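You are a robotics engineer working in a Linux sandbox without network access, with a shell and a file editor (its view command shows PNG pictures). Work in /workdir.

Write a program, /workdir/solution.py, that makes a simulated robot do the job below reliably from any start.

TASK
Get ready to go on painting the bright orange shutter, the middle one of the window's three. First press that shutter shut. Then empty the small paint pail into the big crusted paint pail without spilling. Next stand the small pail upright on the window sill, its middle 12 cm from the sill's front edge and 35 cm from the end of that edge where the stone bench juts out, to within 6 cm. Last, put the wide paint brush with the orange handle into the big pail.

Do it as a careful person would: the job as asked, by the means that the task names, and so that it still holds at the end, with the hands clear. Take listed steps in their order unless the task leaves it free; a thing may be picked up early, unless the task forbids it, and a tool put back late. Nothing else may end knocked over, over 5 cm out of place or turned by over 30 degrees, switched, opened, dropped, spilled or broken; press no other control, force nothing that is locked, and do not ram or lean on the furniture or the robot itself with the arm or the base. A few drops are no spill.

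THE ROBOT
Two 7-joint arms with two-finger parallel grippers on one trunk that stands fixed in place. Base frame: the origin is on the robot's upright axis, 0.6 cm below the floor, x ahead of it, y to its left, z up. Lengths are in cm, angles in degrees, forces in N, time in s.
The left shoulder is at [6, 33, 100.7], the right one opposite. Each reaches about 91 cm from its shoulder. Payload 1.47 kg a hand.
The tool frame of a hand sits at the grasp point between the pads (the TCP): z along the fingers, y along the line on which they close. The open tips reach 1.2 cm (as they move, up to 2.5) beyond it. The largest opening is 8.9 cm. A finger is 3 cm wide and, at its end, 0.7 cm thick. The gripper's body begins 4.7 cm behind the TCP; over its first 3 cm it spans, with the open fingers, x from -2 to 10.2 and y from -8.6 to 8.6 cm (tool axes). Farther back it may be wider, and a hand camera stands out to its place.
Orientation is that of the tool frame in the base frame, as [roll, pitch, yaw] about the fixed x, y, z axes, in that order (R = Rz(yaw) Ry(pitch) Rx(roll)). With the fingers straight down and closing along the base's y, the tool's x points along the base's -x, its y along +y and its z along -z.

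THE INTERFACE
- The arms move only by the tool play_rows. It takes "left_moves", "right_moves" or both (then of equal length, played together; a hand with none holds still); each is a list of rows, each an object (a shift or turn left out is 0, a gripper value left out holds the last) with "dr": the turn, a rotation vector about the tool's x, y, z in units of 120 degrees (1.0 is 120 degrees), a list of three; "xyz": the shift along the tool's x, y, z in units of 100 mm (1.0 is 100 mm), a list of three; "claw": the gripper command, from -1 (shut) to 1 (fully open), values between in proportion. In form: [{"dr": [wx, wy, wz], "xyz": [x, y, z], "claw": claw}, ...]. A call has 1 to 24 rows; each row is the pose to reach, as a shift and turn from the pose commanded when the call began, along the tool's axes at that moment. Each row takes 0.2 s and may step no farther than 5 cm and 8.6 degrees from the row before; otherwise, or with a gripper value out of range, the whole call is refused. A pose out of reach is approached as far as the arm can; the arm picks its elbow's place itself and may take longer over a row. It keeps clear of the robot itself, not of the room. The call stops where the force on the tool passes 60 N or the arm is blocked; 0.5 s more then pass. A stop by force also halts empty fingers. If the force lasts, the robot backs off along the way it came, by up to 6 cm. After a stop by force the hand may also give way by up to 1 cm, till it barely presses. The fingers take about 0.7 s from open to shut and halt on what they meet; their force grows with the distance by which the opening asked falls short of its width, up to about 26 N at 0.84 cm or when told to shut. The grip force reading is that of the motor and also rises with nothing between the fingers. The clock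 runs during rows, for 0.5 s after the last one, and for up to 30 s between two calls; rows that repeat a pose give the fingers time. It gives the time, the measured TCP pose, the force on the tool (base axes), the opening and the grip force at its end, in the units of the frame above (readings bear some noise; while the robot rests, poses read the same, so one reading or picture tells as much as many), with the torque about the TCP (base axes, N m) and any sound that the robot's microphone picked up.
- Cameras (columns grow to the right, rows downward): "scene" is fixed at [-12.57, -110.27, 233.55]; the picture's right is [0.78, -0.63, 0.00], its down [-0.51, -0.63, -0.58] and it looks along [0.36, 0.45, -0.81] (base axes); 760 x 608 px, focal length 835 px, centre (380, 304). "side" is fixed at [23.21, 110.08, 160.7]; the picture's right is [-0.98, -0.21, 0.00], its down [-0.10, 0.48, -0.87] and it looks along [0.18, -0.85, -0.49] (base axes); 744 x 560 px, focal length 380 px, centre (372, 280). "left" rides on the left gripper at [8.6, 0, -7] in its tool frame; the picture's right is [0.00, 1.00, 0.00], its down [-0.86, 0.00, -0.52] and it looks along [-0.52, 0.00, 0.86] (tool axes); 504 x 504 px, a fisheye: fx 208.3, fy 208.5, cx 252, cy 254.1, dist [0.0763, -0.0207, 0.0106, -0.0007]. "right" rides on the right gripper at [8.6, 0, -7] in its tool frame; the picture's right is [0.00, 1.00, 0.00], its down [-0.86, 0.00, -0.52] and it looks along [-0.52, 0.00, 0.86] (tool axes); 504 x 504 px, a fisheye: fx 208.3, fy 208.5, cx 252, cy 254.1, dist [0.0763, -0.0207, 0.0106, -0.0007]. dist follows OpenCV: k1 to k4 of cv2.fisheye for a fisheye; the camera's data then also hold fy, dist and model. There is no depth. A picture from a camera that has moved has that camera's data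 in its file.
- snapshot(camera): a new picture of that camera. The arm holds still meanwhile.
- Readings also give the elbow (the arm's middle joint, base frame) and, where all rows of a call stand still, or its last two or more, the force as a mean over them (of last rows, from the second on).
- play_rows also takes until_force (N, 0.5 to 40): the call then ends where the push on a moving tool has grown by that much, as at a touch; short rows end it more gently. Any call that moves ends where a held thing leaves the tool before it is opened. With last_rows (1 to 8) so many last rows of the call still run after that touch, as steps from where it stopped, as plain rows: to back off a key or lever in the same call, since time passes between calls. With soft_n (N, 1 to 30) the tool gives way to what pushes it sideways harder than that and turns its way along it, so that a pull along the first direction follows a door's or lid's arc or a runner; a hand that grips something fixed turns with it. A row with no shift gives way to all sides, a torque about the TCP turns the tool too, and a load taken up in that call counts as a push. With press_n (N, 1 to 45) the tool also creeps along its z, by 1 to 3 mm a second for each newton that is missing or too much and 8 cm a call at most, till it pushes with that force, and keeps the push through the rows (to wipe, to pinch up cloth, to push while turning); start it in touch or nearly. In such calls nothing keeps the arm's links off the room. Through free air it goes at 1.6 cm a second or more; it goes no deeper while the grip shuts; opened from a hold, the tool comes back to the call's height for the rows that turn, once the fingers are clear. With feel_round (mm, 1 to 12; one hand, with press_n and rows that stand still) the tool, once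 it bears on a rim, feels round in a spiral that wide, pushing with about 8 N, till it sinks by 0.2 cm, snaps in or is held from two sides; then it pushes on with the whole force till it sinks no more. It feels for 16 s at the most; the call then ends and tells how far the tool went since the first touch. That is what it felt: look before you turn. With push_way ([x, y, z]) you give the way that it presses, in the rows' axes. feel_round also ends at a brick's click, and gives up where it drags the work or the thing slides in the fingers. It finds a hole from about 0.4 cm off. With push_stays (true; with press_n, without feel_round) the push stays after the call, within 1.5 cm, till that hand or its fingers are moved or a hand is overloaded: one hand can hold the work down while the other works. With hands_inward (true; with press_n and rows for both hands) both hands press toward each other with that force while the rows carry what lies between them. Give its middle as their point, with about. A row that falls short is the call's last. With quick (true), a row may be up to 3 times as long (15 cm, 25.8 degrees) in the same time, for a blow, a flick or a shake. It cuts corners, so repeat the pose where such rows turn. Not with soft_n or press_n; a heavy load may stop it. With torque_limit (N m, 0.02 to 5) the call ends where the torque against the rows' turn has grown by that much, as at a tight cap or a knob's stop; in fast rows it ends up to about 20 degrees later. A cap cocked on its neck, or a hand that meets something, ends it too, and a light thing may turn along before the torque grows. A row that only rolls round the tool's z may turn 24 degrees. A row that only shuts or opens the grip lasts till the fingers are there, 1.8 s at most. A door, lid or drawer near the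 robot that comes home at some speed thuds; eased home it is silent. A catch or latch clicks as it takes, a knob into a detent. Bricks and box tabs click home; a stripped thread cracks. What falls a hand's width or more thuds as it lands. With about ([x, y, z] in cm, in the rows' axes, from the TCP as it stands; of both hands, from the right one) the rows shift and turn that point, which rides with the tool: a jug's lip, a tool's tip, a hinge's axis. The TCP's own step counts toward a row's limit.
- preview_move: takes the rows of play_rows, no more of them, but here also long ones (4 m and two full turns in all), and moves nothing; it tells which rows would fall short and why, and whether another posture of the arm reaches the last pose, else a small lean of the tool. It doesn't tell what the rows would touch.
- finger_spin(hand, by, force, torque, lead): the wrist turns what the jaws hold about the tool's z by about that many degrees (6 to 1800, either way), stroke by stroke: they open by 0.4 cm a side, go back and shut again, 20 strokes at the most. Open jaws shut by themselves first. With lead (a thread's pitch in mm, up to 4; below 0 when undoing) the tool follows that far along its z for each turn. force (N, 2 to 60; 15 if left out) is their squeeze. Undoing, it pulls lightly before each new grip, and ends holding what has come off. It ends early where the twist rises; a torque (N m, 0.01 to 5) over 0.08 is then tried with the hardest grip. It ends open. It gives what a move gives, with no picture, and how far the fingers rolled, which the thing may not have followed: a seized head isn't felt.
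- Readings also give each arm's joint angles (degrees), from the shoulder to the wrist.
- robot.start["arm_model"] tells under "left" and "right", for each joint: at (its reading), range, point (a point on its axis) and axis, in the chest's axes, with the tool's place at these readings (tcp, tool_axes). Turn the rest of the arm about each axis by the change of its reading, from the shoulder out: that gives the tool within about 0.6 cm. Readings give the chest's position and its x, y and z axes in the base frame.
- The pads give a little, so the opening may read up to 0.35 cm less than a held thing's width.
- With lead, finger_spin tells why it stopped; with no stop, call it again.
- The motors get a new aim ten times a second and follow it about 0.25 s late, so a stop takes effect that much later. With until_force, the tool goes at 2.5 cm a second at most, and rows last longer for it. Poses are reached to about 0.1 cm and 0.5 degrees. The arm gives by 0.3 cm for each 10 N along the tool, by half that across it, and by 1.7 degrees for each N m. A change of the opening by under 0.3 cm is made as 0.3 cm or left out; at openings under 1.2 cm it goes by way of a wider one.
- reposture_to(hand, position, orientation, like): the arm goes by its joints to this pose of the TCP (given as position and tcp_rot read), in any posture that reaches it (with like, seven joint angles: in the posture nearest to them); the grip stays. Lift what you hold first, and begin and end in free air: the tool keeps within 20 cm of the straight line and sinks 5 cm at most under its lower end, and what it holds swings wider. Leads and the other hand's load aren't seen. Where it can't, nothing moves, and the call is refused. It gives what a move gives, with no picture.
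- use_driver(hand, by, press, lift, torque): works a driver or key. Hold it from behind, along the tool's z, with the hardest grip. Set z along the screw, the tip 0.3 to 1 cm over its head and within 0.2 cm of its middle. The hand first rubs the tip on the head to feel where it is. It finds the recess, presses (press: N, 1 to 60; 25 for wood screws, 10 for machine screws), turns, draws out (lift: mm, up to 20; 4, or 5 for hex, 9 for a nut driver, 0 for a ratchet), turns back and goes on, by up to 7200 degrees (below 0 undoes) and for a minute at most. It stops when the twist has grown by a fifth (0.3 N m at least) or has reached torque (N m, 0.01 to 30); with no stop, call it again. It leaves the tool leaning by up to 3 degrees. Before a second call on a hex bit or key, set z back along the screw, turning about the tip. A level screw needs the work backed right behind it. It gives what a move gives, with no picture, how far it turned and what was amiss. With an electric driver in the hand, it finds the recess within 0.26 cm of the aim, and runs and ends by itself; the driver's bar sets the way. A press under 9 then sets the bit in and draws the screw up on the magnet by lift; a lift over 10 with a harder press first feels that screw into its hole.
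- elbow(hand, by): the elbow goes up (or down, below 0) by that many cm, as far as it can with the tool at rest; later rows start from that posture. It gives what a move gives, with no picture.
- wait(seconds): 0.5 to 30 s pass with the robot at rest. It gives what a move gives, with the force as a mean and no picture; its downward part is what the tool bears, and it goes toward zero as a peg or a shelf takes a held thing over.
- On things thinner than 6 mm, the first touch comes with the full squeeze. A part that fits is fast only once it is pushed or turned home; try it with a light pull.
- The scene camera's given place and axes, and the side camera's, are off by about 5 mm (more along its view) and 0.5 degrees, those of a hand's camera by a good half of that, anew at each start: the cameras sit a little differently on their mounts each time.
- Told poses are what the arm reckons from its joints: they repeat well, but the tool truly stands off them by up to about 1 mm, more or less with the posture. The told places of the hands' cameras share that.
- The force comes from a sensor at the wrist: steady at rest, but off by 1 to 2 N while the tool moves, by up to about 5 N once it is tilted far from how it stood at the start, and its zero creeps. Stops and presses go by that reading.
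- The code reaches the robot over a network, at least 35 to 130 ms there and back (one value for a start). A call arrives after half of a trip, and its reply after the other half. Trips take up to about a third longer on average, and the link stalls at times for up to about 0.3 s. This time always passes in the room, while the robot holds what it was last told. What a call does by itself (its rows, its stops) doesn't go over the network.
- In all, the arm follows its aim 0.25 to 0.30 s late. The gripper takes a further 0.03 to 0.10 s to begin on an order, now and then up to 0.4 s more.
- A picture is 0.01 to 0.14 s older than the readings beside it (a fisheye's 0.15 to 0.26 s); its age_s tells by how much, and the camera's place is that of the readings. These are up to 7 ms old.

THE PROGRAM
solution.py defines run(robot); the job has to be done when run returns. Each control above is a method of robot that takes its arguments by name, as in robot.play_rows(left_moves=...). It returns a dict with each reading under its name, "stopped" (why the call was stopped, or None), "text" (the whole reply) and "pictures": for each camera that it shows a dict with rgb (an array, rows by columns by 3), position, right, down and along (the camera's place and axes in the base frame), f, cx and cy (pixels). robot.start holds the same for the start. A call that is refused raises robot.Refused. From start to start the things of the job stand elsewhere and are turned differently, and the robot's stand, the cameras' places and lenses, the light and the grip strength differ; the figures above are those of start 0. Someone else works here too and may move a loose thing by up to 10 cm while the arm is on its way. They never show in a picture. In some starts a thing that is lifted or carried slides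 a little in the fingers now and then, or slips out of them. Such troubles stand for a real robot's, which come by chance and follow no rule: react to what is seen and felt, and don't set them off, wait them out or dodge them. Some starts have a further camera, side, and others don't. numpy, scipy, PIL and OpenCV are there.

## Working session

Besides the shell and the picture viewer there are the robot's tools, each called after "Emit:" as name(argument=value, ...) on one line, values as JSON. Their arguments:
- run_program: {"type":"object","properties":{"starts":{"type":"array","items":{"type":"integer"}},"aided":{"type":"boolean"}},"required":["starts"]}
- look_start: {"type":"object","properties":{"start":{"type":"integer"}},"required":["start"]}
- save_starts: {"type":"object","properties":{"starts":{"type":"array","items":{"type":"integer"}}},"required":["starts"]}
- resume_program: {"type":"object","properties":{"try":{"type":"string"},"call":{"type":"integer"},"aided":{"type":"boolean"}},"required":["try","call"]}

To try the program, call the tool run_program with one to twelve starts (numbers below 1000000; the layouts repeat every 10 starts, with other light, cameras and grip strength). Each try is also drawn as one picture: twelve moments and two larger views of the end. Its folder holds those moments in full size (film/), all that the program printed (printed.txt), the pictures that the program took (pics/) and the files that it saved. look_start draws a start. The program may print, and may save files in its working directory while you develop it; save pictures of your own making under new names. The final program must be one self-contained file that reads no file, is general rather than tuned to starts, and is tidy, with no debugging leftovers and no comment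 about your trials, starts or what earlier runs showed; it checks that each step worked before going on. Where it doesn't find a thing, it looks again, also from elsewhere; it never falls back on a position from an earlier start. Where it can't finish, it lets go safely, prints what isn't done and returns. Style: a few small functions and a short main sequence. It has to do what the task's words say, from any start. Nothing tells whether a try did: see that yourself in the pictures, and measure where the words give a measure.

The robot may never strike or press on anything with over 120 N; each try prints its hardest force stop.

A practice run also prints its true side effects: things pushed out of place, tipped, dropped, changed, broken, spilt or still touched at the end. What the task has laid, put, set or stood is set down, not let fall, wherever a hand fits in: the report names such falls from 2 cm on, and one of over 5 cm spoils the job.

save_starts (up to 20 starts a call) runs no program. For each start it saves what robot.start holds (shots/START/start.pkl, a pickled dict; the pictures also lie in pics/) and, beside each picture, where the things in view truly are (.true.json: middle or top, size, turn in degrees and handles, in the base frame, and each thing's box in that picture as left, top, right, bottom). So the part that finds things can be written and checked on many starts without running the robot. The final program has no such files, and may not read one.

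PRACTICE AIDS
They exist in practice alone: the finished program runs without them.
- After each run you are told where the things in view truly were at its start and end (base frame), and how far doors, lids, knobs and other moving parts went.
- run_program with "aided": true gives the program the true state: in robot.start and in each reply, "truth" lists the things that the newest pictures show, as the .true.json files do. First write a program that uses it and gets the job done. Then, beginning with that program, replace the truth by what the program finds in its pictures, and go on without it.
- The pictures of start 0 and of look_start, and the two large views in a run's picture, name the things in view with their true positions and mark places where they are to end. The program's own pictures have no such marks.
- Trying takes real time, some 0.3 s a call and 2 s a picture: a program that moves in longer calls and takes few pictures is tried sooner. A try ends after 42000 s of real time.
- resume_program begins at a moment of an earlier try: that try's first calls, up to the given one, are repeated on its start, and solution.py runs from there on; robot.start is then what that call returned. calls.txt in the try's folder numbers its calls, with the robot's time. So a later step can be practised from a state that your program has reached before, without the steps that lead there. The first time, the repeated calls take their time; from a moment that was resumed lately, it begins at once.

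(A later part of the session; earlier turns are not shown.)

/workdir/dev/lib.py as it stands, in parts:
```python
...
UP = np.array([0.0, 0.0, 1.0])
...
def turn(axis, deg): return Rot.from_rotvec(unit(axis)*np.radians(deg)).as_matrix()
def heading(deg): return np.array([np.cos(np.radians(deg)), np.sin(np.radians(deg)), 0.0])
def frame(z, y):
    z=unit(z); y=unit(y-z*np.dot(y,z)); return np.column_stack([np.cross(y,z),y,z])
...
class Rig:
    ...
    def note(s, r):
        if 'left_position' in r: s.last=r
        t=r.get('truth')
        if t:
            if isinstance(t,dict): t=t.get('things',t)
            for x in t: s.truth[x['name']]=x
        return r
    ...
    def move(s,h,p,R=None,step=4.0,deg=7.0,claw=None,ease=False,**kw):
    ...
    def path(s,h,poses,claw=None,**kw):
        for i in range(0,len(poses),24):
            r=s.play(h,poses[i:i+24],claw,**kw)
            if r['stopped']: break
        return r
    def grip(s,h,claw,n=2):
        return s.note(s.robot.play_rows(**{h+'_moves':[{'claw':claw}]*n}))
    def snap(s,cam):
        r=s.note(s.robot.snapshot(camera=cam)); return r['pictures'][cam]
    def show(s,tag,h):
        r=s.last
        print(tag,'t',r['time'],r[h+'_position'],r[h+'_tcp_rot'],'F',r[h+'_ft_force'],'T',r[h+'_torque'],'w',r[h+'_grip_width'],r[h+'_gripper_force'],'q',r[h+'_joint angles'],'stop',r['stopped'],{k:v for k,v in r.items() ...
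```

Emit:
run_program(starts=[0], aided=true)

```text
start 0: the program ran to its end; ended at 44 s after 31 calls; force stops 0; side effects: none; picture: runs/002_start0/film.png
truly, at the start (base frame, cm): orange shutter middle [60.7, -79.3, 129.8], turned to 13.0 degrees (shut 0.0, open 100.0); small paint pail middle [57.2, 27.8, 78.9], turned 40.0 degrees; crusted paint pail middle [55.2, -4.1, 80.7], turned 85.0 degrees; wide window sill top [58.0, 34.4, 72.6], turned -94.0 degrees; wide paint brush middle [42.9, -72.6, 73.5], turned 24.0 degrees
truly, at the end (base frame, cm): orange shutter middle [64.9, -79.5, 129.8], turned to -0.0 degrees (shut 0.0, open 100.0); small paint pail middle [57.2, 27.6, 78.9], turned 39.0 degrees; crusted paint pail middle [55.2, -4.1, 80.7], turned 85.0 degrees; wide window sill top [58.0, 34.4, 72.6], turned -94.0 degrees; wide paint brush middle [42.9, -72.6, 73.5], turned 24.0 degrees; bristles middle [53.9, -67.8, 73.5], turned to 0.2 degrees (shut 0.0, open 28.0); orange shutter foot bolt middle [63.4, -63.6, 80.9], slid to 0.0 (shut 2.5, open 0.0); plaster chip middle [57.9, -84.1, 73.3], turned 56.0 degrees; plaster chip middle [57.9, -84.1, 72.9], turned -14.0 degrees; plaster chip middle [53.7, -54.9, 73.2], turned 6.0 degrees; plaster chip middle [53.5, -55.1, 72.8], turned -64.0 degrees; plaster chip middle [60.3, -90.3, 72.8], turned -84.0 degrees; wood sliver middle [37.1, -98.1, 72.8], turned -151.0 degrees; plaster chip middle [60.6, -94.5, 72.8], turned -44.0 degrees; brown shutter foot bolt middle [51.3, -106.3, 80.9], slid to 0.0 (shut 2.5, open 0.0); water spray bottle middle [65.2, 55.9, 83.9], turned -164.0 degrees
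truly, parts that move: orange shutter turns from 0 (shut) to 100 (open) degrees: 13 at the start, -0 to 13 on the way, -0 at the end; orange shutter foot bolt slides from 25 (shut) to 0 (open) mm: 0 at the start, 0 to 0 on the way, 0 at the end; bristles turns from 0 (shut) to 28 (open) degrees: 0.2 at the start, 0.2 to 0.2 on the way, 0.2 at the end; dull red shutter turns from 0 (shut) to 100 (open) degrees: 0 at the start, 0 to 0 on the way, 0 at the end; brown shutter foot bolt slides from 25 (shut) to 0 (open) mm: 0 at the start, 0 to 0 on the way, 0 at the end; water spray bottle trigger turns from 0 (shut) to 20 (open) degrees: -0 at the start, -0 to -0 on the way, -0 at the end
: [180.0, 0.1, -180.0]
left_ft_force: [-0.3, -0.2, 0.2]
left_torque: [0.04, -0.04, 0.0]
left_grip_width: 8.88
left_gripper_force: 0.1
left_joint angles: [89.5, -52.3, -32.6, 96.7, -31.9, 126.2, -132.0]
left_elbow: [8.7, 53.51, 122.1]
right_position: [61.56, -67.26, 104.53]
right_tcp_rot: [179.6, 44.8, 176.0]
right_ft_force: [-54.2, 20.9, 3.7]
right_torque: [0.16, 0.19, 0.79]
right_grip_width: 0.0
right_gripper_force: 20.6
right_joint angles: [-26.1, 11.8, -10.5, 105.2, 49.0, 32.8, 113.2]
right_elbow: [15.5, -38.69, 128.31]
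right joints allow a turn about the tool's z of: [60.0, -360.0]
chest position: [-0.18, 0.06, 100.67]
chest axes: [[1.0, 0.0, 0.0018], [0.0, 1.0, -0.0008], [-0.0018, 0.0008, 1.0]]
{'name': 'orange shutter', 'centre': [64.9, -79.5, 129.8], 'handles': [[61.3, -64.0, 140.1]], 'moves': 'turns', 'axis': [0.0, 0.0, 1.0], 'pivot': [62.0, -97.6, 120.6], 'now': -0.0, 'shut_open': [0.0, 100.0]}
{'name': 'orange shutter', 'centre': [64.9, -79.5, 129.8], 'handles': [[61.3, -64.0, 140.1]], 'moves': 'turns', 'axis': [0.0, 0.0, 1.0], 'pivot': [62.0, -97.6, 120.6], 'now': -0.0, 'shut_open': [0.0, 100.0]}
above t 23.8 [56.54, 19.11, 90.66] [172.1, 0.1, 175.8] F [0.0, -0.3, 0.2] T [0.03, 0.0, 0.0] w 4.45 0.1 q [134.9, -55.1, -92.2, 103.5, -61.3, 86.6, -128.8] stop None {}
at t 27.6 [56.68, 20.21, 82.65] [171.8, 0.0, 175.8] F [-0.3, -0.1, 0.1] T [0.02, -0.04, 0.0] w 4.45 0.0 q [135.2, -60.7, -99.2, 107.9, -68.8, 80.1, -126.2] stop None {}
gripped t 29.8 [56.73, 20.36, 82.65] [171.6, -0.1, 176.1] F [-1.0, 1.3, -0.9] T [0.11, -0.05, 0.1] w 1.33 24.8 q [135.3, -60.5, -99.3, 107.7, -68.7, 80.4, -126.1] stop None {'left_mean force': [-0.47, 0.1, 0.03], 'right_mean force': [0.25, 0.08, 0.04]}
lifted t 34.1 [56.64, 20.15, 87.73] [172.1, 0.2, 175.6] F [-0.3, 0.0, -8.4] T [-0.5, 0.0, -0.01] w 1.27 25.6 q [133.6, -57.3, -94.1, 106.1, -64.2, 84.0, -128.5] stop None {'left_mean force': [-0.38, 0.01, -8.38], 'right_mean force': [0.3, 0.08, 0.06]}
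{'name': 'small paint pail', 'centre': [57.2, 26.6, 82.7], 'size': [16.7, 16.7, 12.5], 'yaw': 39.0, 'tilt': 9, 'foot_top_z': [74.6, 90.8]}
lifted t 38.7 [56.64, 20.15, 87.73] [172.1, 0.2, 175.6] F [-0.3, 0.0, -8.4] T [-0.51, -0.01, -0.01] w 1.27 25.7 q [133.6, -57.3, -94.1, 106.1, -64.2, 84.0, -128.4] stop None {'left_mean force': [-0.4, 0.06, -8.4], 'right_mean force': [0.28, 0.08, 0.07]}
{'name': 'small paint pail', 'centre': [57.2, 26.6, 82.7], 'size': [16.7, 16.7, 12.5], 'yaw': 39.0, 'tilt': 9, 'foot_top_z': [74.6, 90.8]}
```

```bash
cd /workdir; ls runs/002_start0 runs/002_start0/pics | head -80; cut -c1-330 runs/002_start0/printed.txt | head -100
```

```text
runs/002_start0:
calls.txt
film
film.png
pics
printed.txt
solution.py

runs/002_start0/pics:
000_left.json
000_left.png
000_right.json
000_right.png
000_scene.json
000_scene.png
000_side.json
000_side.png
002_right.json
002_right.png
011_scene.json
011_scene.png
013_right.json
013_right.png
015_right.json
015_right.png
018_left.json
018_left.png
020_left.json
020_left.png
023_left.json
023_left.png
025_left.json
025_left.png
029_left.json
029_left.png
030_side.json
030_side.png
032_left.json
032_left.png
[{'name': 'orange shutter', 'centre': [60.7, -79.3, 129.8], 'handles': [[53.7, -65.0, 140.1]], 'moves': 'turns', 'axis': [0.0, 0.0, 1.0], 'pivot': [62.0, -97.6, 120.6], 'now': 13.0, 'shut_open': [0.0, 100.0]}, {'name': 'small paint pail', 'centre': [57.2, 27.8, 78.9], 'size': [16.7, 16.7, 12.5], 'yaw': 40.0, 'tilt': 0, 'foot_top
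time: 2.0
left_position: [32.68, 32.99, 122.94]
left_tcp_rot: [180.0, 0.0, -180.0]
left_ft_force: [-0.4, -0.1, 0.1]
left_torque: [0.03, -0.05, 0.01]
left_grip_width: 8.88
left_gripper_force: 0.1
left_joint angles: [89.5, -52.3, -32.6, 96.7, -31.9, 126.2, -132.0]
left_elbow: [8.7, 53.51, 122.1]
right_position: [32.57, -67.04, 110.64]
right_tcp_rot: [179.8, 45.1, 175.5]
right_ft_force: [0.1, -0.7, -0.7]
right_torque: [0.12, -0.05, 0.12]
right_grip_width: 8.88
right_gripper_force: 0.0
right_joint angles: [-42.1, -29.2, -21.9, 133.4, 34.5, 53.8, 104.9]
right_elbow: [-2.81, -27.7, 128.7]
right joints allow a turn about the tool's z of: [80.0, -350.0]
chest position: [-0.02, 0.01, 100.7]
chest axes: [[1.0, 0.0, 0.0001], [0.0, 1.0, -0.0001], [-0.0001, 0.0001, 1.0]]
dict_keys(['stopped', 'text', 'time', 'left_position', 'left_tcp_rot', 'left_ft_force', 'left_torque', 'left_grip_width', 'left_gripper_force', 'left_joint angles', 'left_elbow', 'right_position', 'right_tcp_rot', 'right_ft_force', 'right_torque', 'right_grip_width', 'right_gripper_force', 'right_joint angles', 'right_elbow', "r
dict_keys([])
{'stopped': None, 'text': 'right hand would fall short: row 2 (row 2: the arm is stretched; short by 14.1 cm and 0.0 degrees; no clear posture reaches the last pose from here)', 'right hand would fall short': 'row 2 (row 2: the arm is stretched; short by 14.1 cm and 0.0 degrees; no clear posture reaches the last pose from here)'
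pre t 3.5 [44.68, -65.83, 104.6] [-180.0, 45.0, 176.2] F [0.3, -0.6, -0.7] T [0.1, -0.05, 0.12] w 0.0 19.7 q [-32.3, -14.7, -15.3, 132.6, 47.3, 36.5, 102.8] stop None {}
touch t 10.4 [60.68, -67.09, 104.47] [-180.0, 45.0, 175.7] F [0.3, -0.5, -0.9] T [0.09, -0.06, 0.11] w 0.0 20.5 q [-26.1, 9.7, -10.4, 107.9, 49.2, 31.6, 112.7] stop None {}
time: 10.4
left_position: [32.68, 32.99, 122.94]
left_tcp_rot: [180.0, 0.0, -180.0]
left_ft_force: [-0.3, 0.2, 0.1]
left_torque: [-0.02, -0.03, 0.0]
left_grip_width: 8.88
left_gripper_force: 0.0
left_joint angles: [89.5, -52.3, -32.6, 96.7, -31.9, 126.2, -132.0]
left_elbow: [8.7, 53.51, 122.1]
right_position: [60.68, -67.09, 104.47]
right_tcp_rot: [-180.0, 45.0, 175.7]
right_ft_force: [0.3, -0.5, -0.9]
right_torque: [0.09, -0.06, 0.11]
right_grip_width: 0.0
right_gripper_force: 20.5
right_joint angles: [-26.1, 9.7, -10.4, 107.9, 49.2, 31.6, 112.7]
right_elbow: [14.6, -38.3, 128.71]
right joints allow a turn about the tool's z of: [60.0, -290.0]
chest position: [-0.02, -0.0, 100.7]
chest axes: [[1.0, 0.0, 0.0001], [0.0, 1.0, 0.0], [-0.0001, 0.0, 1.0]]
push t 11.6 [61.42, -67.21, 104.51] [-180.0, 45.0, 175.7] F [0.4, -0.6, -1.2] T [0.1, -0.06, 0.12] w 0.0 19.7 q [-25.9, 10.8, -10.4, 106.4, 48.9, 31.7, 113.4] stop None {}
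10.789553196340945 []
push t 12.8 [61.55, -67.23, 104.54] [179.9, 44.7, 175.7] F [-15.4, 5.1, 0.3] T [0.09, -0.01, 0.3] w 0.0 20.5 q [-25.8, 11.3, -10.5, 105.7, 48.4, 32.2, 114.0] stop None {}
10.920662320192594 []
push t 14.0 [61.56, -67.26, 104.56] [179.9, 44.3, 176.2] F [-36.4, 13.3, 2.2] T [0.13, 0.1, 0.56] w 0.0 19.9 q [-25.9, 11.7, -10.7, 105.0, 47.9, 33.0, 114.0] stop None {}
10.932814420236351 []
push t 15.1 [61.56, -67.26, 104.53] [179.6, 44.8, 176.0] F [-54.2, 20.9, 3.7] T [0.16, 0.19, 0.79] w 0.0 20.6 q [-26.1, 11.8, -10.5, 105.2, 49.0, 32.8, 113.2] stop None {}
10.932814420236351 []
time: 15.1
left_position: [32.48, 33.07, 122.96]
left_tcp_rot: [180.0, 0.1, -180.0]
left_ft_force: [-0.3, -0.2, 0.2]
left_torque: [0.04, -0.04, 0.0]
left_grip_width: 8.88
left_gripper_force: 0.1
left_joint angles: [89.5, -52.3, -32.6, 96.7, -31.9, 126.2, -132.0]
left_elbow: [8.7, 53.51, 122.1]
right_position: [61.56, -67.26, 104.53]
right_tcp_rot: [179.6, 44.8, 176.0]
right_ft_force: [-54.2, 20.9, 3.7]
right_torque: [0.16, 0.19, 0.79]
right_grip_width: 0.0
right_gripper_force: 20.6
right_joint angles: [-26.1, 11.8, -10.5, 105.2, 49.0, 32.8, 113.2]
right_elbow: [15.5, -38.69, 128.31]
right joints allow a turn about the tool's z of: [60.0, -360.0]
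chest position: [-0.18, 0.06, 100.67]
chest axes: [[1.0, 0.0, 0.0018], [0.0, 1.0, -0.0008], [-0.0018, 0.0008, 1.0]]
{'name': 'orange shutter', 'centre': [64.9, -79.5, 129.8], 'handles': [[61.3, -64.0, 140.1]], 'moves': 'turns', 'axis': [0.0, 0.0, 1.0], 'pivot': [62.0, -97.6, 120.6], 'now': -0.0, 'shut_open': [0.0, 100.0]}
{'name': 'orange shutter', 'centre': [64.9, -79.5, 129.8], 'handles': [[61.3, -64.0, 140.1]], 'moves': 'turns', 'axis': [0.0, 0.0, 1.0], 'pivot': [62.0, -97.6, 120.6], 'now': -0.0, 'shut_open': [0.0, 100.0]}
above t 23.8 [56.54, 19.11, 90.66] [172.1, 0.1, 175.8] F [0.0, -0.3, 0.2] T [0.03, 0.0, 0.0] w 4.45 0.1 q [134.9, -55.1, -92.2, 103.5, -61.3, 86.6, -128.8] stop None {}
at t 27.6 [56.68, 20.21, 82.65] [171.8, 0.0, 175.8] F [-0.3, -0.1, 0.1] T [0.02, -0.04, 0.0] w 4.45 0.0 q [135.2, -60.7, -99.2, 107.9, -68.8, 80.1, -126.2] stop None {}
gripped t 29.8 [56.73, 20.36, 82.65] [171.6, -0.1, 176.1] F [-1.0, 1.3, -0.9] T [0.11, -0.05, 0.1] w 1.33 24.8 q [135.3, -60.5, -99.3, 107.7, -68.7, 80.4, -126.1] stop None {'left_mean force': [-0.47, 0.1, 0.03], 'right_mean force': [0.25, 0.08, 0.04]}
lifted t 34.1 [56.64, 20.15, 87.73] [172.1, 0.2, 175.6] F [-0.3, 0.0, -8.4] T [-0.5, 0.0, -0.01] w 1.27 25.6 q [133.6, -57.3, -94.1, 106.1, -64.2, 84.0, -128.5] stop None {'left_mean force': [-0.38, 0.01, -8.38], 'right_mean force': [0.3, 0.08, 0.06]}
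{'name': 'small paint pail', 'centre': [57.2, 26.6, 82.7], 'size': [16.7, 16.7, 12.5], 'yaw': 39.0, 'tilt': 9, 'foot_top_z': [74.6, 90.8]}
lifted t 38.7 [56.64, 20.15, 87.73] [172.1, 0.2, 175.6] F [-0.3, 0.0, -8.4] T [-0.51, -0.01, -0.01] w 1.27 25.7 q [133.6, -57.3, -94.1, 106.1, -64.2, 84.0, -128.4] stop None {'left_mean force': [-0.4, 0.06, -8.4], 'right_mean force': [0.28, 0.08, 0.07]}
{'name': 'small paint pail', 'centre': [57.2, 26.6, 82.7], 'size': [16.7, 16.7, 12.5], 'yaw': 39.0, 'tilt': 9, 'foot_top_z': [74.6, 90.8]}
```

View /workdir/runs/002_start0/film.png

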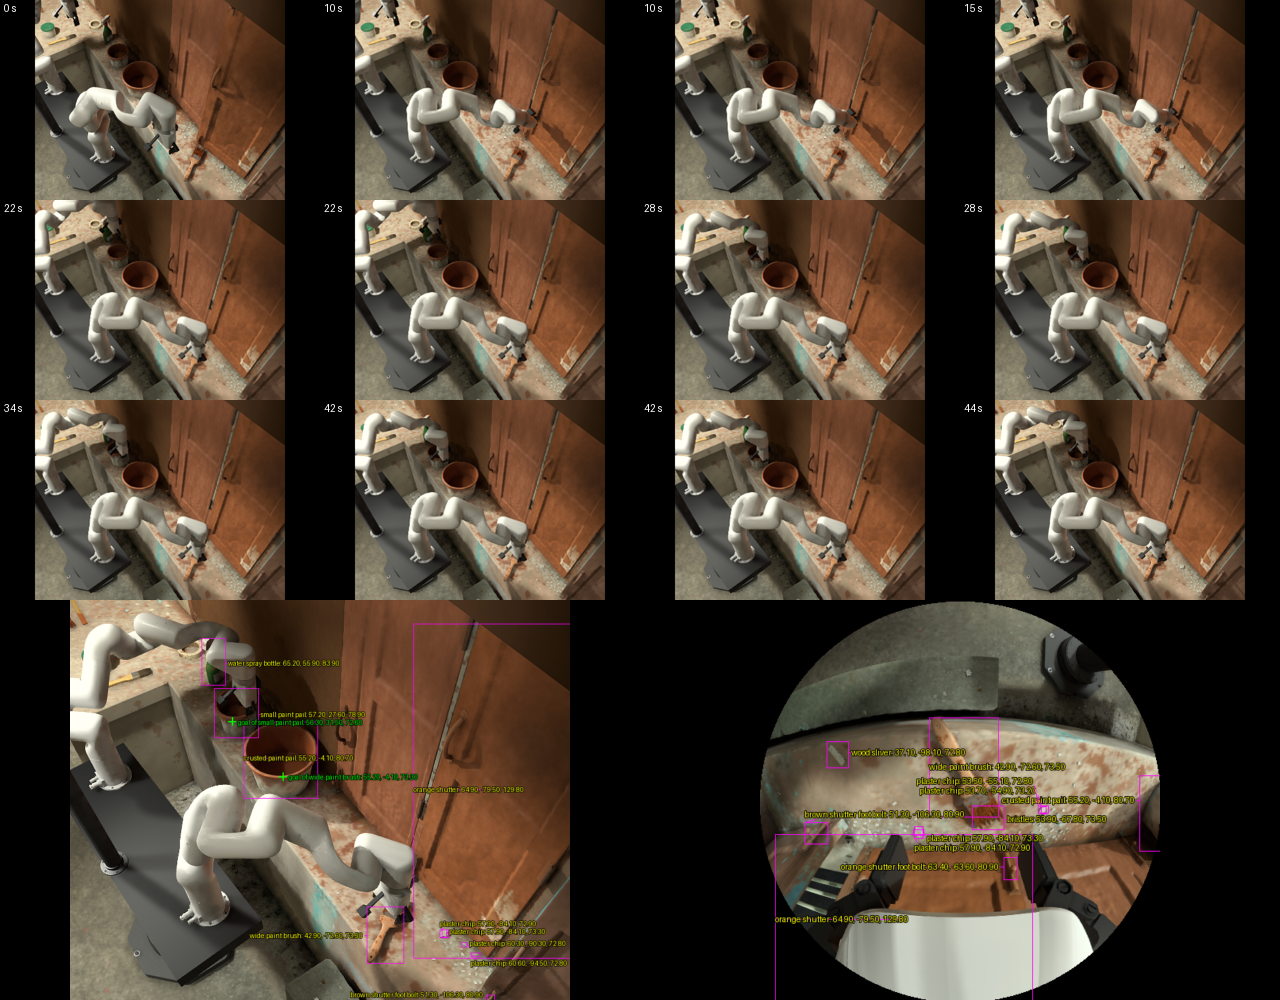

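```bash
cd /workdir; cat > mont.py <<'E'
import sys
from PIL import Image, ImageDraw
out=sys.argv[1]; cols=int(sys.argv[2]); size=int(sys.argv[3]); fs=sys.argv[4:]
ims=[Image.open(f).convert('RGB') for f in fs]
H=max(int(i.height*size/i.width) for i in ims)
W=Image.new('RGB',(cols*size,((len(ims)+cols-1)//cols)*H))
for k,(im,f) in enumerate(zip(ims,fs)):
    im=im.resize((size,int(im.height*size/im.width)),Image.LANCZOS); ImageDraw.Draw(im).text((3,3),'/'.join(f.split('/')[-3::2]),fill=(255,255,0)); W.paste(im,((k%cols)*size,(k//cols)*H))
W.save(out)
E
P=runs/002_start0/pics; python3 mont.py v/m.png 3 560 $P/002_right.png $P/013_right.png $P/015_right.png $P/018_left.png $P/020_left.png $P/023_left.png $P/025_left.png $P/029_left.png $P/030_side.png
```

```text
(no output)
```

View /workdir/v/m.png

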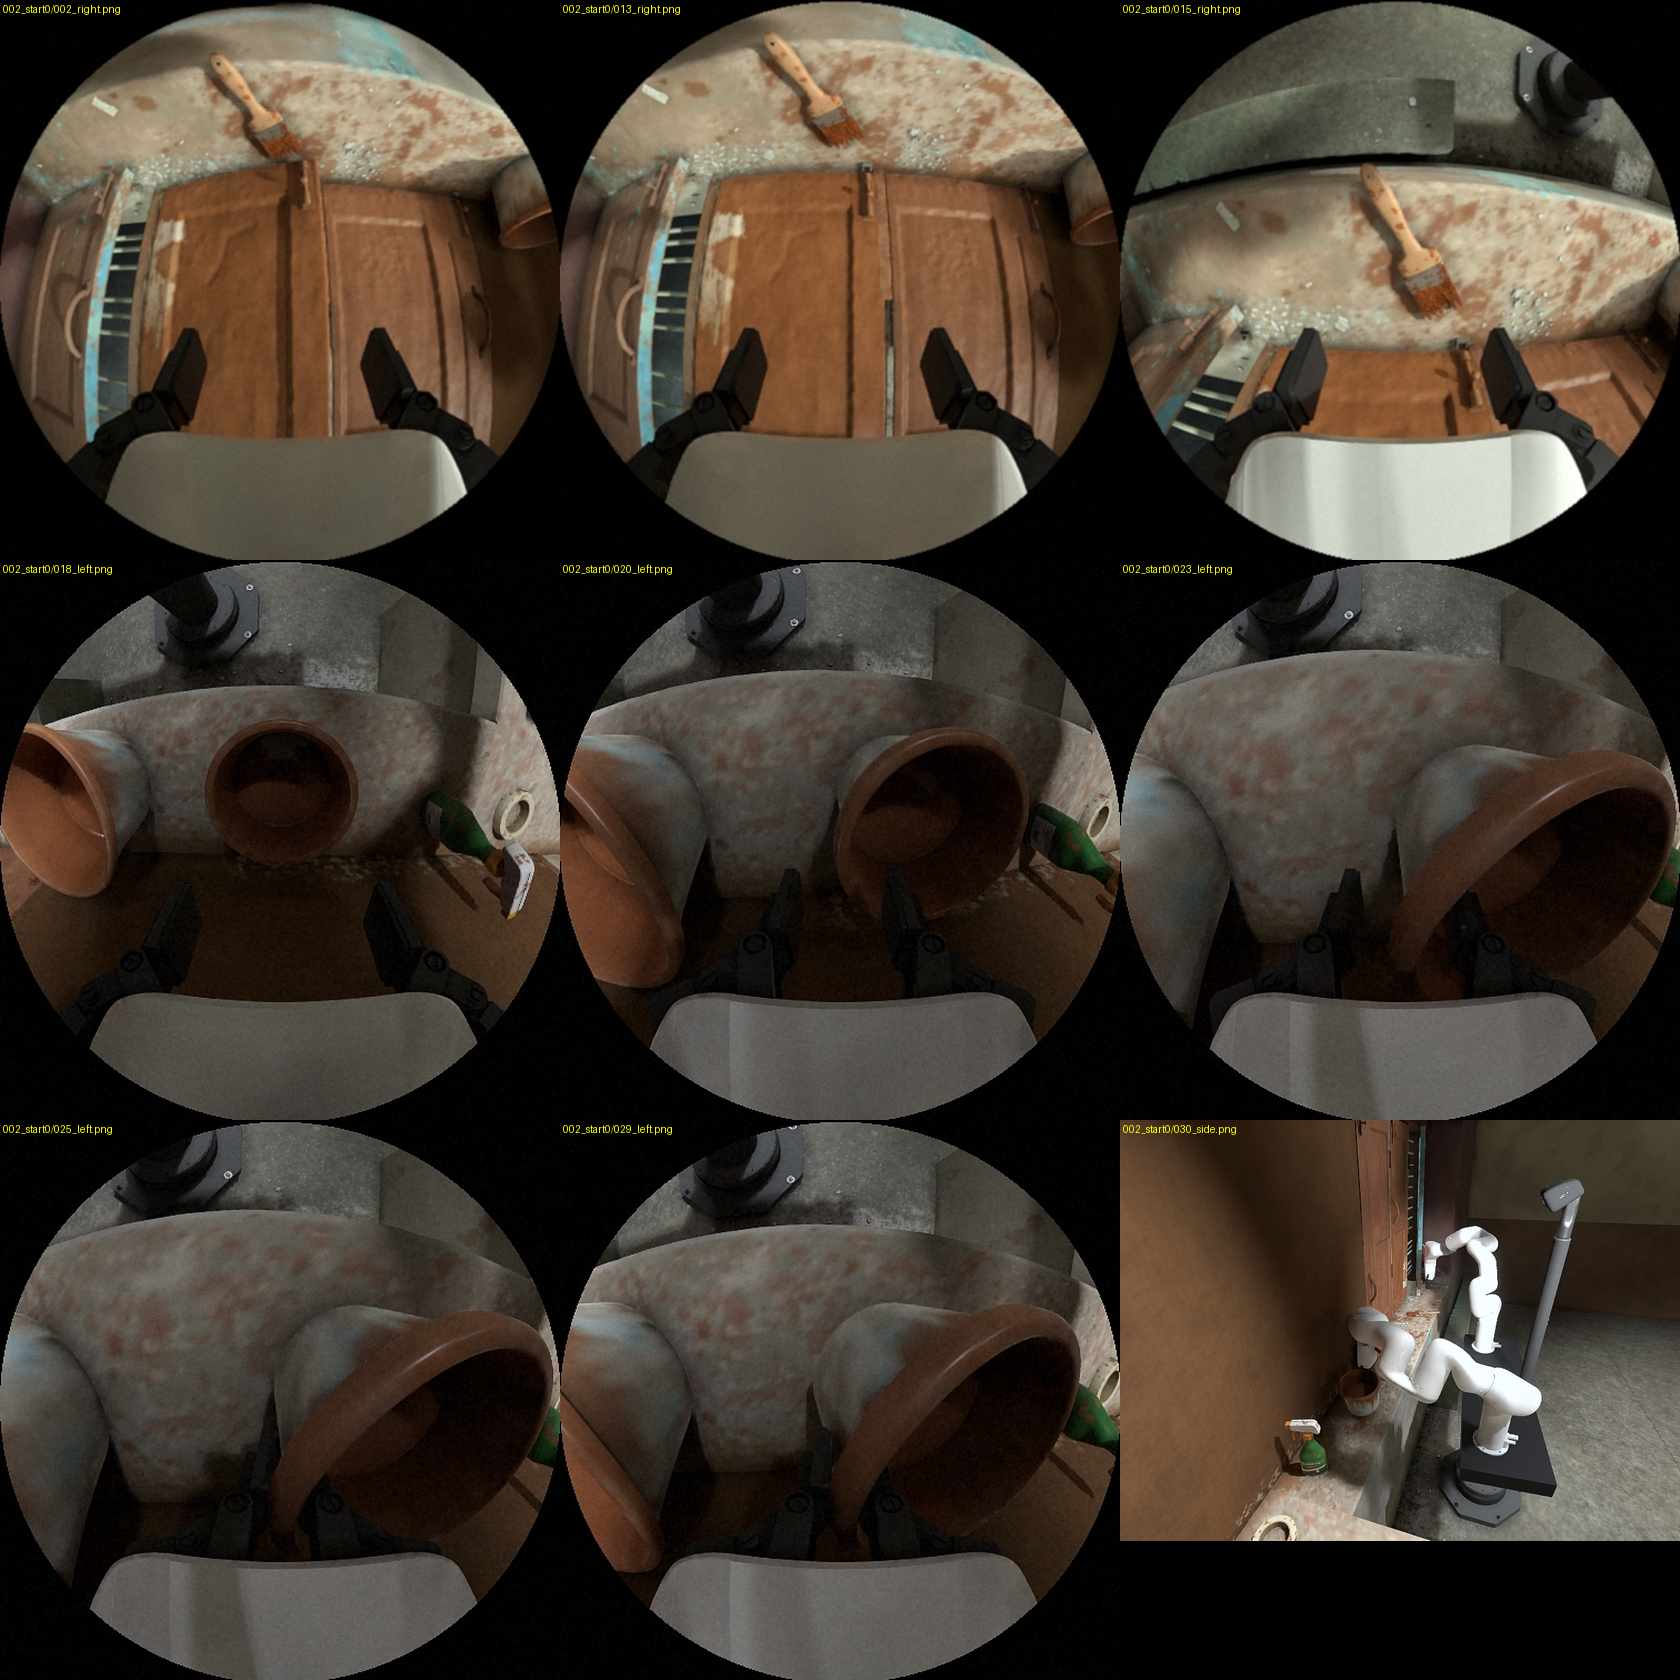

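```bash
cd /workdir; cat > dev/e2.py <<'E'
def run(robot):
    g=Rig(robot); T=g.truth
    top=np.array(T['wide window sill']['top']); piv=np.array(T['orange shutter']['pivot'])
    d=top-piv; yaw=np.degrees(np.arctan2(d[1],d[0]))-95.9
    ex,ey=heading(yaw),heading(yaw+90)
    W=lambda x,y,z: top+ex*x+ey*y+UP*z
    D=frame(-UP,ey)
    sm=np.array(T['small paint pail']['centre']); sm[2]=T['small paint pail']['foot_top_z'][1]
    big=np.array(T['crusted paint pail']['centre']); big[2]=T['crusted paint pail']['foot_top_z'][1]
    g.move('right',big-ex*22-ey*28+UP*18,turn(UP,40)@turn(ey,-35)@D); g.snap('right')
    h='left'
    beta=20; tap=0
    d=ey; ax=np.cross(UP,d); R=turn(ax,-tap)@turn(ey,-beta)@D
    P=sm-d*7.6-UP*2.8+ex*0.3
    g.move(h,P-R[:,2]*9,R,claw=0); g.snap(h); g.show('above',h)
    g.move(h,P,R,step=1,until_force=8); g.show('at',h)
    g.grip(h,-1); g.show('gripped',h); g.snap(h)
    def st(tag):
        g.snap('right'); r=g.last; t=T['small paint pail']
        print(tag,'t',r['time'],'F',r['left_ft_force'],'T',r['left_torque'],'w',r['left_grip_width'],'q',r['left_joint angles'],'el',r['left_elbow'],t['centre'],t['tilt'],t['yaw'],r.get('sound'))
    g.move(h,P+UP*5,R,step=1); st('lifted'); g.snap(h)
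    g.move(h,P+UP*20,R,step=2,ease=True); st('lifted')
    lip0=sm+d*7.8
    def pose(t,off):
        Rt=turn(ax,t); lip=big+d*off-ex*2+UP*max(3,12.5*np.cos(np.radians(t))-1.2*np.sin(np.radians(t))+2.5)
        return lip+Rt@(P-lip0),Rt@R
    g.move(h,*pose(15,8),step=2.5,deg=3,ease=True); st(15)
    for t in range(25,130,10):
        r=g.move(h,*pose(t,max(0,(50-t)/8)),step=1,deg=1.5); st(t); print('    err',np.round(g.pose(h)[0]-pose(t,max(0,(50-t)/8))[0],1),r['stopped'])
        if t in (55,75,95,115): g.snap(h); g.snap('scene')
    g.note(robot.wait(seconds=3)); st('wait')
    g.path(h,[pose(t,max(0,(50-t)/8)) for t in range(120,10,-5)]); st('back')
    g.move(h,P+UP*20,R,ease=True); st('back')
    g.move(h,P+UP*2,R,ease=True); st('back'); g.snap(h)
    g.move(h,P-UP*1,R,step=0.5,until_force=3); st('down'); g.show('down',h); g.grip(h,0); g.move(h,P-R[:,2]*9,R); g.snap(h)
E
cat dev/lib.py dev/e2.py > solution.py
```

```text
(no output)
```

Emit:
run_program(starts=[0], aided=true)

```text
start 0: the program ran to its end; ended at 63 s after 58 calls; force stops 0; side effects: none; picture: runs/003_start0/film.png
truly, at the start (base frame, cm): orange shutter middle [60.7, -79.3, 129.8], turned to 13.0 degrees (shut 0.0, open 100.0); small paint pail middle [57.2, 27.8, 78.9], turned 40.0 degrees; crusted paint pail middle [55.2, -4.1, 80.7], turned 85.0 degrees; wide window sill top [58.0, 34.4, 72.6], turned -94.0 degrees; wide paint brush middle [42.9, -72.6, 73.5], turned 24.0 degrees
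truly, at the end (base frame, cm): orange shutter middle [60.7, -79.3, 129.8], turned to 13.0 degrees (shut 0.0, open 100.0); small paint pail middle [57.8, 27.1, 78.9], turned 34.0 degrees; crusted paint pail middle [55.2, -4.2, 80.7], turned 85.0 degrees; wide window sill top [58.0, 34.4, 72.6], turned -94.0 degrees; wide paint brush middle [42.9, -72.6, 73.5], turned 24.0 degrees; water spray bottle middle [65.2, 55.9, 83.9], turned -164.0 degrees; water spray bottle trigger middle [68.2, 56.7, 90.7], turned to -0.0 degrees (shut 0.0, open 20.0); plaster chip middle [42.9, -48.2, 72.8], turned 56.0 degrees; plaster chip middle [41.1, -53.3, 72.8], turned -94.0 degrees; dull red shutter middle [68.2, -37.5, 129.7], turned to 0.0 degrees (shut 0.0, open 100.0)
truly, parts that move: orange shutter turns from 0 (shut) to 100 (open) degrees: 13 at the start, 13 to 13 on the way, 13 at the end; dull red shutter turns from 0 (shut) to 100 (open) degrees: 0 at the start, 0 to 0 on the way, 0 at the end; water spray bottle trigger turns from 0 (shut) to 20 (open) degrees: -0 at the start, -0 to -0 on the way, -0 at the end; dull red shutter foot bolt slides from 25 (shut) to 0 (open) mm: 25 at the start, 25 to 25 on the way, 25 at the end
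.3, -82.3, 19.0, -85.5] el [31.8, 43.71, 111.18] [52.7, -15.3, 100.3] 80 7.0 None
    err [ 0.  -0.  -0.1] None
75 t 33.0 F [-0.1, -0.3, -2.0] T [0.04, 0.02, 0.06] w 1.23 q [143.0, -74.2, -91.1, 113.4, -91.3, 7.0, -79.5] el [31.69, 45.78, 108.59] [52.7, -14.3, 100.0] 90 -2.0 None
    err [-0.1 -0.  -0.1] None
85 t 35.2 F [0.2, -0.2, -1.2] T [0.04, 0.03, 0.04] w 1.27 q [140.4, -83.2, -92.4, 113.9, -103.3, -0.4, -73.0] el [31.8, 47.5, 103.91] [52.9, -13.0, 100.4] 100 -12.0 None
    err [0.  0.  0.1] None
95 t 37.2 F [0.6, -0.7, -1.0] T [0.02, 0.03, -0.01] w 1.27 q [138.3, -92.0, -92.9, 114.2, -108.9, -6.8, -72.4] el [31.31, 48.6, 99.4] [53.0, -11.3, 101.6] 110 -20.0 None
    err [ 0.  -0.  -0.1] None
105 t 39.3 F [0.4, -0.1, -1.1] T [0.03, 0.02, 0.01] w 1.27 q [136.4, -101.7, -93.3, 114.6, -112.4, -12.3, -74.0] el [30.3, 49.01, 94.5] [53.2, -9.4, 102.7] 120 -27.0 None
    err [ 0.   0.1 -0.1] None
115 t 41.5 F [0.2, -0.3, -1.1] T [-0.01, 0.02, 0.04] w 1.27 q [136.3, -107.1, -95.7, 112.9, -113.4, -22.1, -74.7] el [29.78, 48.49, 91.62] [53.3, -7.5, 103.7] 130 -33.0 None
    err [ 0.  -0.1  0.1] None
125 t 43.6 F [0.9, -0.4, -0.9] T [-0.01, -0.02, -0.03] w 1.27 q [138.8, -101.7, -104.2, 111.3, -103.0, -41.4, -80.5] el [30.71, 47.9, 93.51] [53.4, -5.3, 104.0] 140 -38.0 None
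    err [-0.  0.  0.] None
wait t 47.2 F [0.4, -0.4, -1.0] T [-0.03, 0.02, 0.04] w 1.27 q [138.7, -101.6, -104.2, 111.3, -103.0, -41.3, -80.4] el [30.69, 47.89, 93.6] [53.3, -5.3, 104.0] 140 -38.0 None
back t 52.4 F [-0.4, 0.2, -1.4] T [-0.1, -0.05, -0.01] w 1.27 q [175.1, -43.1, -103.5, 84.4, -55.7, 64.0, -106.5] el [27.3, 29.7, 121.2] [53.0, -10.7, 97.4] 30 34.0 None
back t 55.8 F [-0.3, 0.0, -0.8] T [-0.08, -0.03, -0.01] w 1.27 q [109.5, -43.2, -74.0, 115.3, -56.4, 67.7, -132.2] el [17.1, 49.19, 123.08] [57.4, 26.3, 97.2] 15 37.0 None
back t 57.8 F [0.1, -1.8, 5.2] T [0.53, -0.05, 0.0] w 1.2 q [120.8, -45.8, -99.8, 126.5, -77.1, 48.4, -118.0] el [21.51, 48.9, 120.5] [57.5, 26.8, 79.9] 10 38.0 None
down t 60.0 F [0.0, -0.1, 4.6] T [0.58, -0.02, -0.06] w 1.44 q [123.7, -46.1, -102.9, 126.2, -79.8, 48.3, -116.0] el [22.39, 48.4, 120.19] [57.8, 27.2, 79.3] 3 35.0 None
down t 60.0 [56.97, 20.03, 83.06] [177.2, 20.4, 174.6] F [0.0, -0.1, 4.6] T [0.58, -0.02, -0.06] w 1.44 25.2 q [123.7, -46.1, -102.9, 126.2, -79.8, 48.3, -116.0] stop stopped in row 6 (left hand): the force on the tool changed by as much as was asked; the commanded pose now lies on the row's line, as far along as the tool got {}
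```

```bash
cd /workdir; cut -c1-230 runs/003_start0/printed.txt | grep -v err| head -13; ls runs/003_start0/pics/*.png | xargs -n1 basename | tr '\n' ' '
```

```text
above t 5.8 [53.82, 20.43, 90.84] [-179.9, 19.8, 175.9] F [0.0, 0.2, 0.0] T [-0.04, -0.03, -0.01] w 4.39 0.1 q [110.8, -59.3, -80.2, 129.9, -77.8, 67.1, -118.6] stop None {}
at t 10.0 [57.02, 20.2, 82.42] [-179.8, 20.0, 175.9] F [0.0, -0.1, -0.1] T [0.02, 0.0, 0.0] w 4.39 0.0 q [119.6, -62.9, -95.5, 126.0, -89.3, 60.3, -115.3] stop None {}
gripped t 11.4 [56.93, 20.18, 82.56] [178.4, 20.4, 175.9] F [-2.2, 1.0, 2.5] T [0.76, -0.19, 0.29] w 1.68 25.4 q [120.4, -61.7, -95.5, 126.2, -89.8, 61.2, -113.8] stop None {'left_mean force': [-1.55, 1.03, 1.48], 'right_mean forc
lifted t 13.0 F [-0.3, 0.1, -8.9] T [-0.5, 0.05, -0.02] w 1.23 q [116.0, -61.5, -88.8, 125.4, -81.8, 62.2, -120.1] el [22.0, 53.8, 114.79] [57.6, 25.9, 81.5] 18 35.0 None
lifted t 16.1 F [0.0, 0.2, -8.3] T [-0.53, 0.05, -0.02] w 1.23 q [115.1, -54.9, -71.0, 114.1, -66.9, 78.2, -127.3] el [20.29, 51.7, 119.0] [57.6, 26.0, 97.0] 16 36.0 None
15 t 20.7 F [-0.1, 0.1, -8.5] T [-0.37, 0.02, -0.01] w 1.23 q [165.6, -50.6, -90.6, 89.8, -65.8, 70.0, -103.6] el [29.31, 33.58, 119.31] [53.5, -7.3, 97.1] 31 34.0 None
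25 t 22.8 F [-0.1, 0.5, -8.6] T [-0.3, 0.0, -0.02] w 1.23 q [167.9, -53.2, -90.0, 88.3, -66.9, 62.3, -99.8] el [30.11, 32.8, 118.22] [52.9, -12.8, 98.5] 40 31.0 None
35 t 24.8 F [-0.5, -0.1, -8.6] T [-0.21, 0.0, 0.04] w 1.27 q [162.2, -56.7, -86.8, 93.5, -68.3, 52.7, -97.1] el [30.8, 35.5, 117.02] [52.8, -14.4, 99.4] 50 27.0 None
45 t 26.8 F [-0.1, 0.1, -7.5] T [-0.09, 0.03, 0.01] w 1.27 q [156.9, -60.3, -85.3, 99.3, -71.5, 42.2, -93.2] el [31.3, 38.11, 115.59] [52.7, -15.6, 100.0] 60 21.0 None
55 t 28.8 F [0.0, -0.1, -5.1] T [0.03, 0.03, 0.02] w 1.23 q [151.8, -64.5, -85.5, 105.0, -76.2, 31.0, -89.4] el [31.61, 40.79, 113.7] [52.6, -15.9, 100.4] 69 15.0 None
65 t 31.0 F [-0.1, 0.1, -3.3] T [0.01, 0.01, 0.04] w 1.23 q [146.7, -69.6, -87.4, 110.3, -82.3, 19.0, -85.5] el [31.8, 43.71, 111.18] [52.7, -15.3, 100.3] 80 7.0 None
75 t 33.0 F [-0.1, -0.3, -2.0] T [0.04, 0.02, 0.06] w 1.23 q [143.0, -74.2, -91.1, 113.4, -91.3, 7.0, -79.5] el [31.69, 45.78, 108.59] [52.7, -14.3, 100.0] 90 -2.0 None
85 t 35.2 F [0.2, -0.2, -1.2] T [0.04, 0.03, 0.04] w 1.27 q [140.4, -83.2, -92.4, 113.9, -103.3, -0.4, -73.0] el [31.8, 47.5, 103.91] [52.9, -13.0, 100.4] 100 -12.0 None
000_left.png 000_right.png 000_scene.png 000_side.png 002_right.png 005_left.png 009_left.png 011_right.png 012_left.png 014_right.png 017_right.png 019_right.png 021_right.png 024_right.png 026_right.png 027_left.png 028_scene.png 030_right.png 032_right.png 033_left.png 034_scene.png 036_right.png 038_right.png 039_left.png 040_scene.png 042_right.png 044_right.png 045_left.png 046_scene.png 048_right.png 051_right.png 054_right.png 056_right.png 059_right.png 060_left.png 062_right.png 066_left.png 
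```

```bash
cd /workdir; P=runs/003_start0/pics; python3 mont.py v/m.png 4 430 $P/002_right.png $P/011_right.png $P/017_right.png $P/026_right.png $P/032_right.png $P/044_right.png $P/027_left.png $P/033_left.png $P/045_left.png $P/066_left.png $P/028_scene.png $P/046_scene.png
```

```text
(no output)
```

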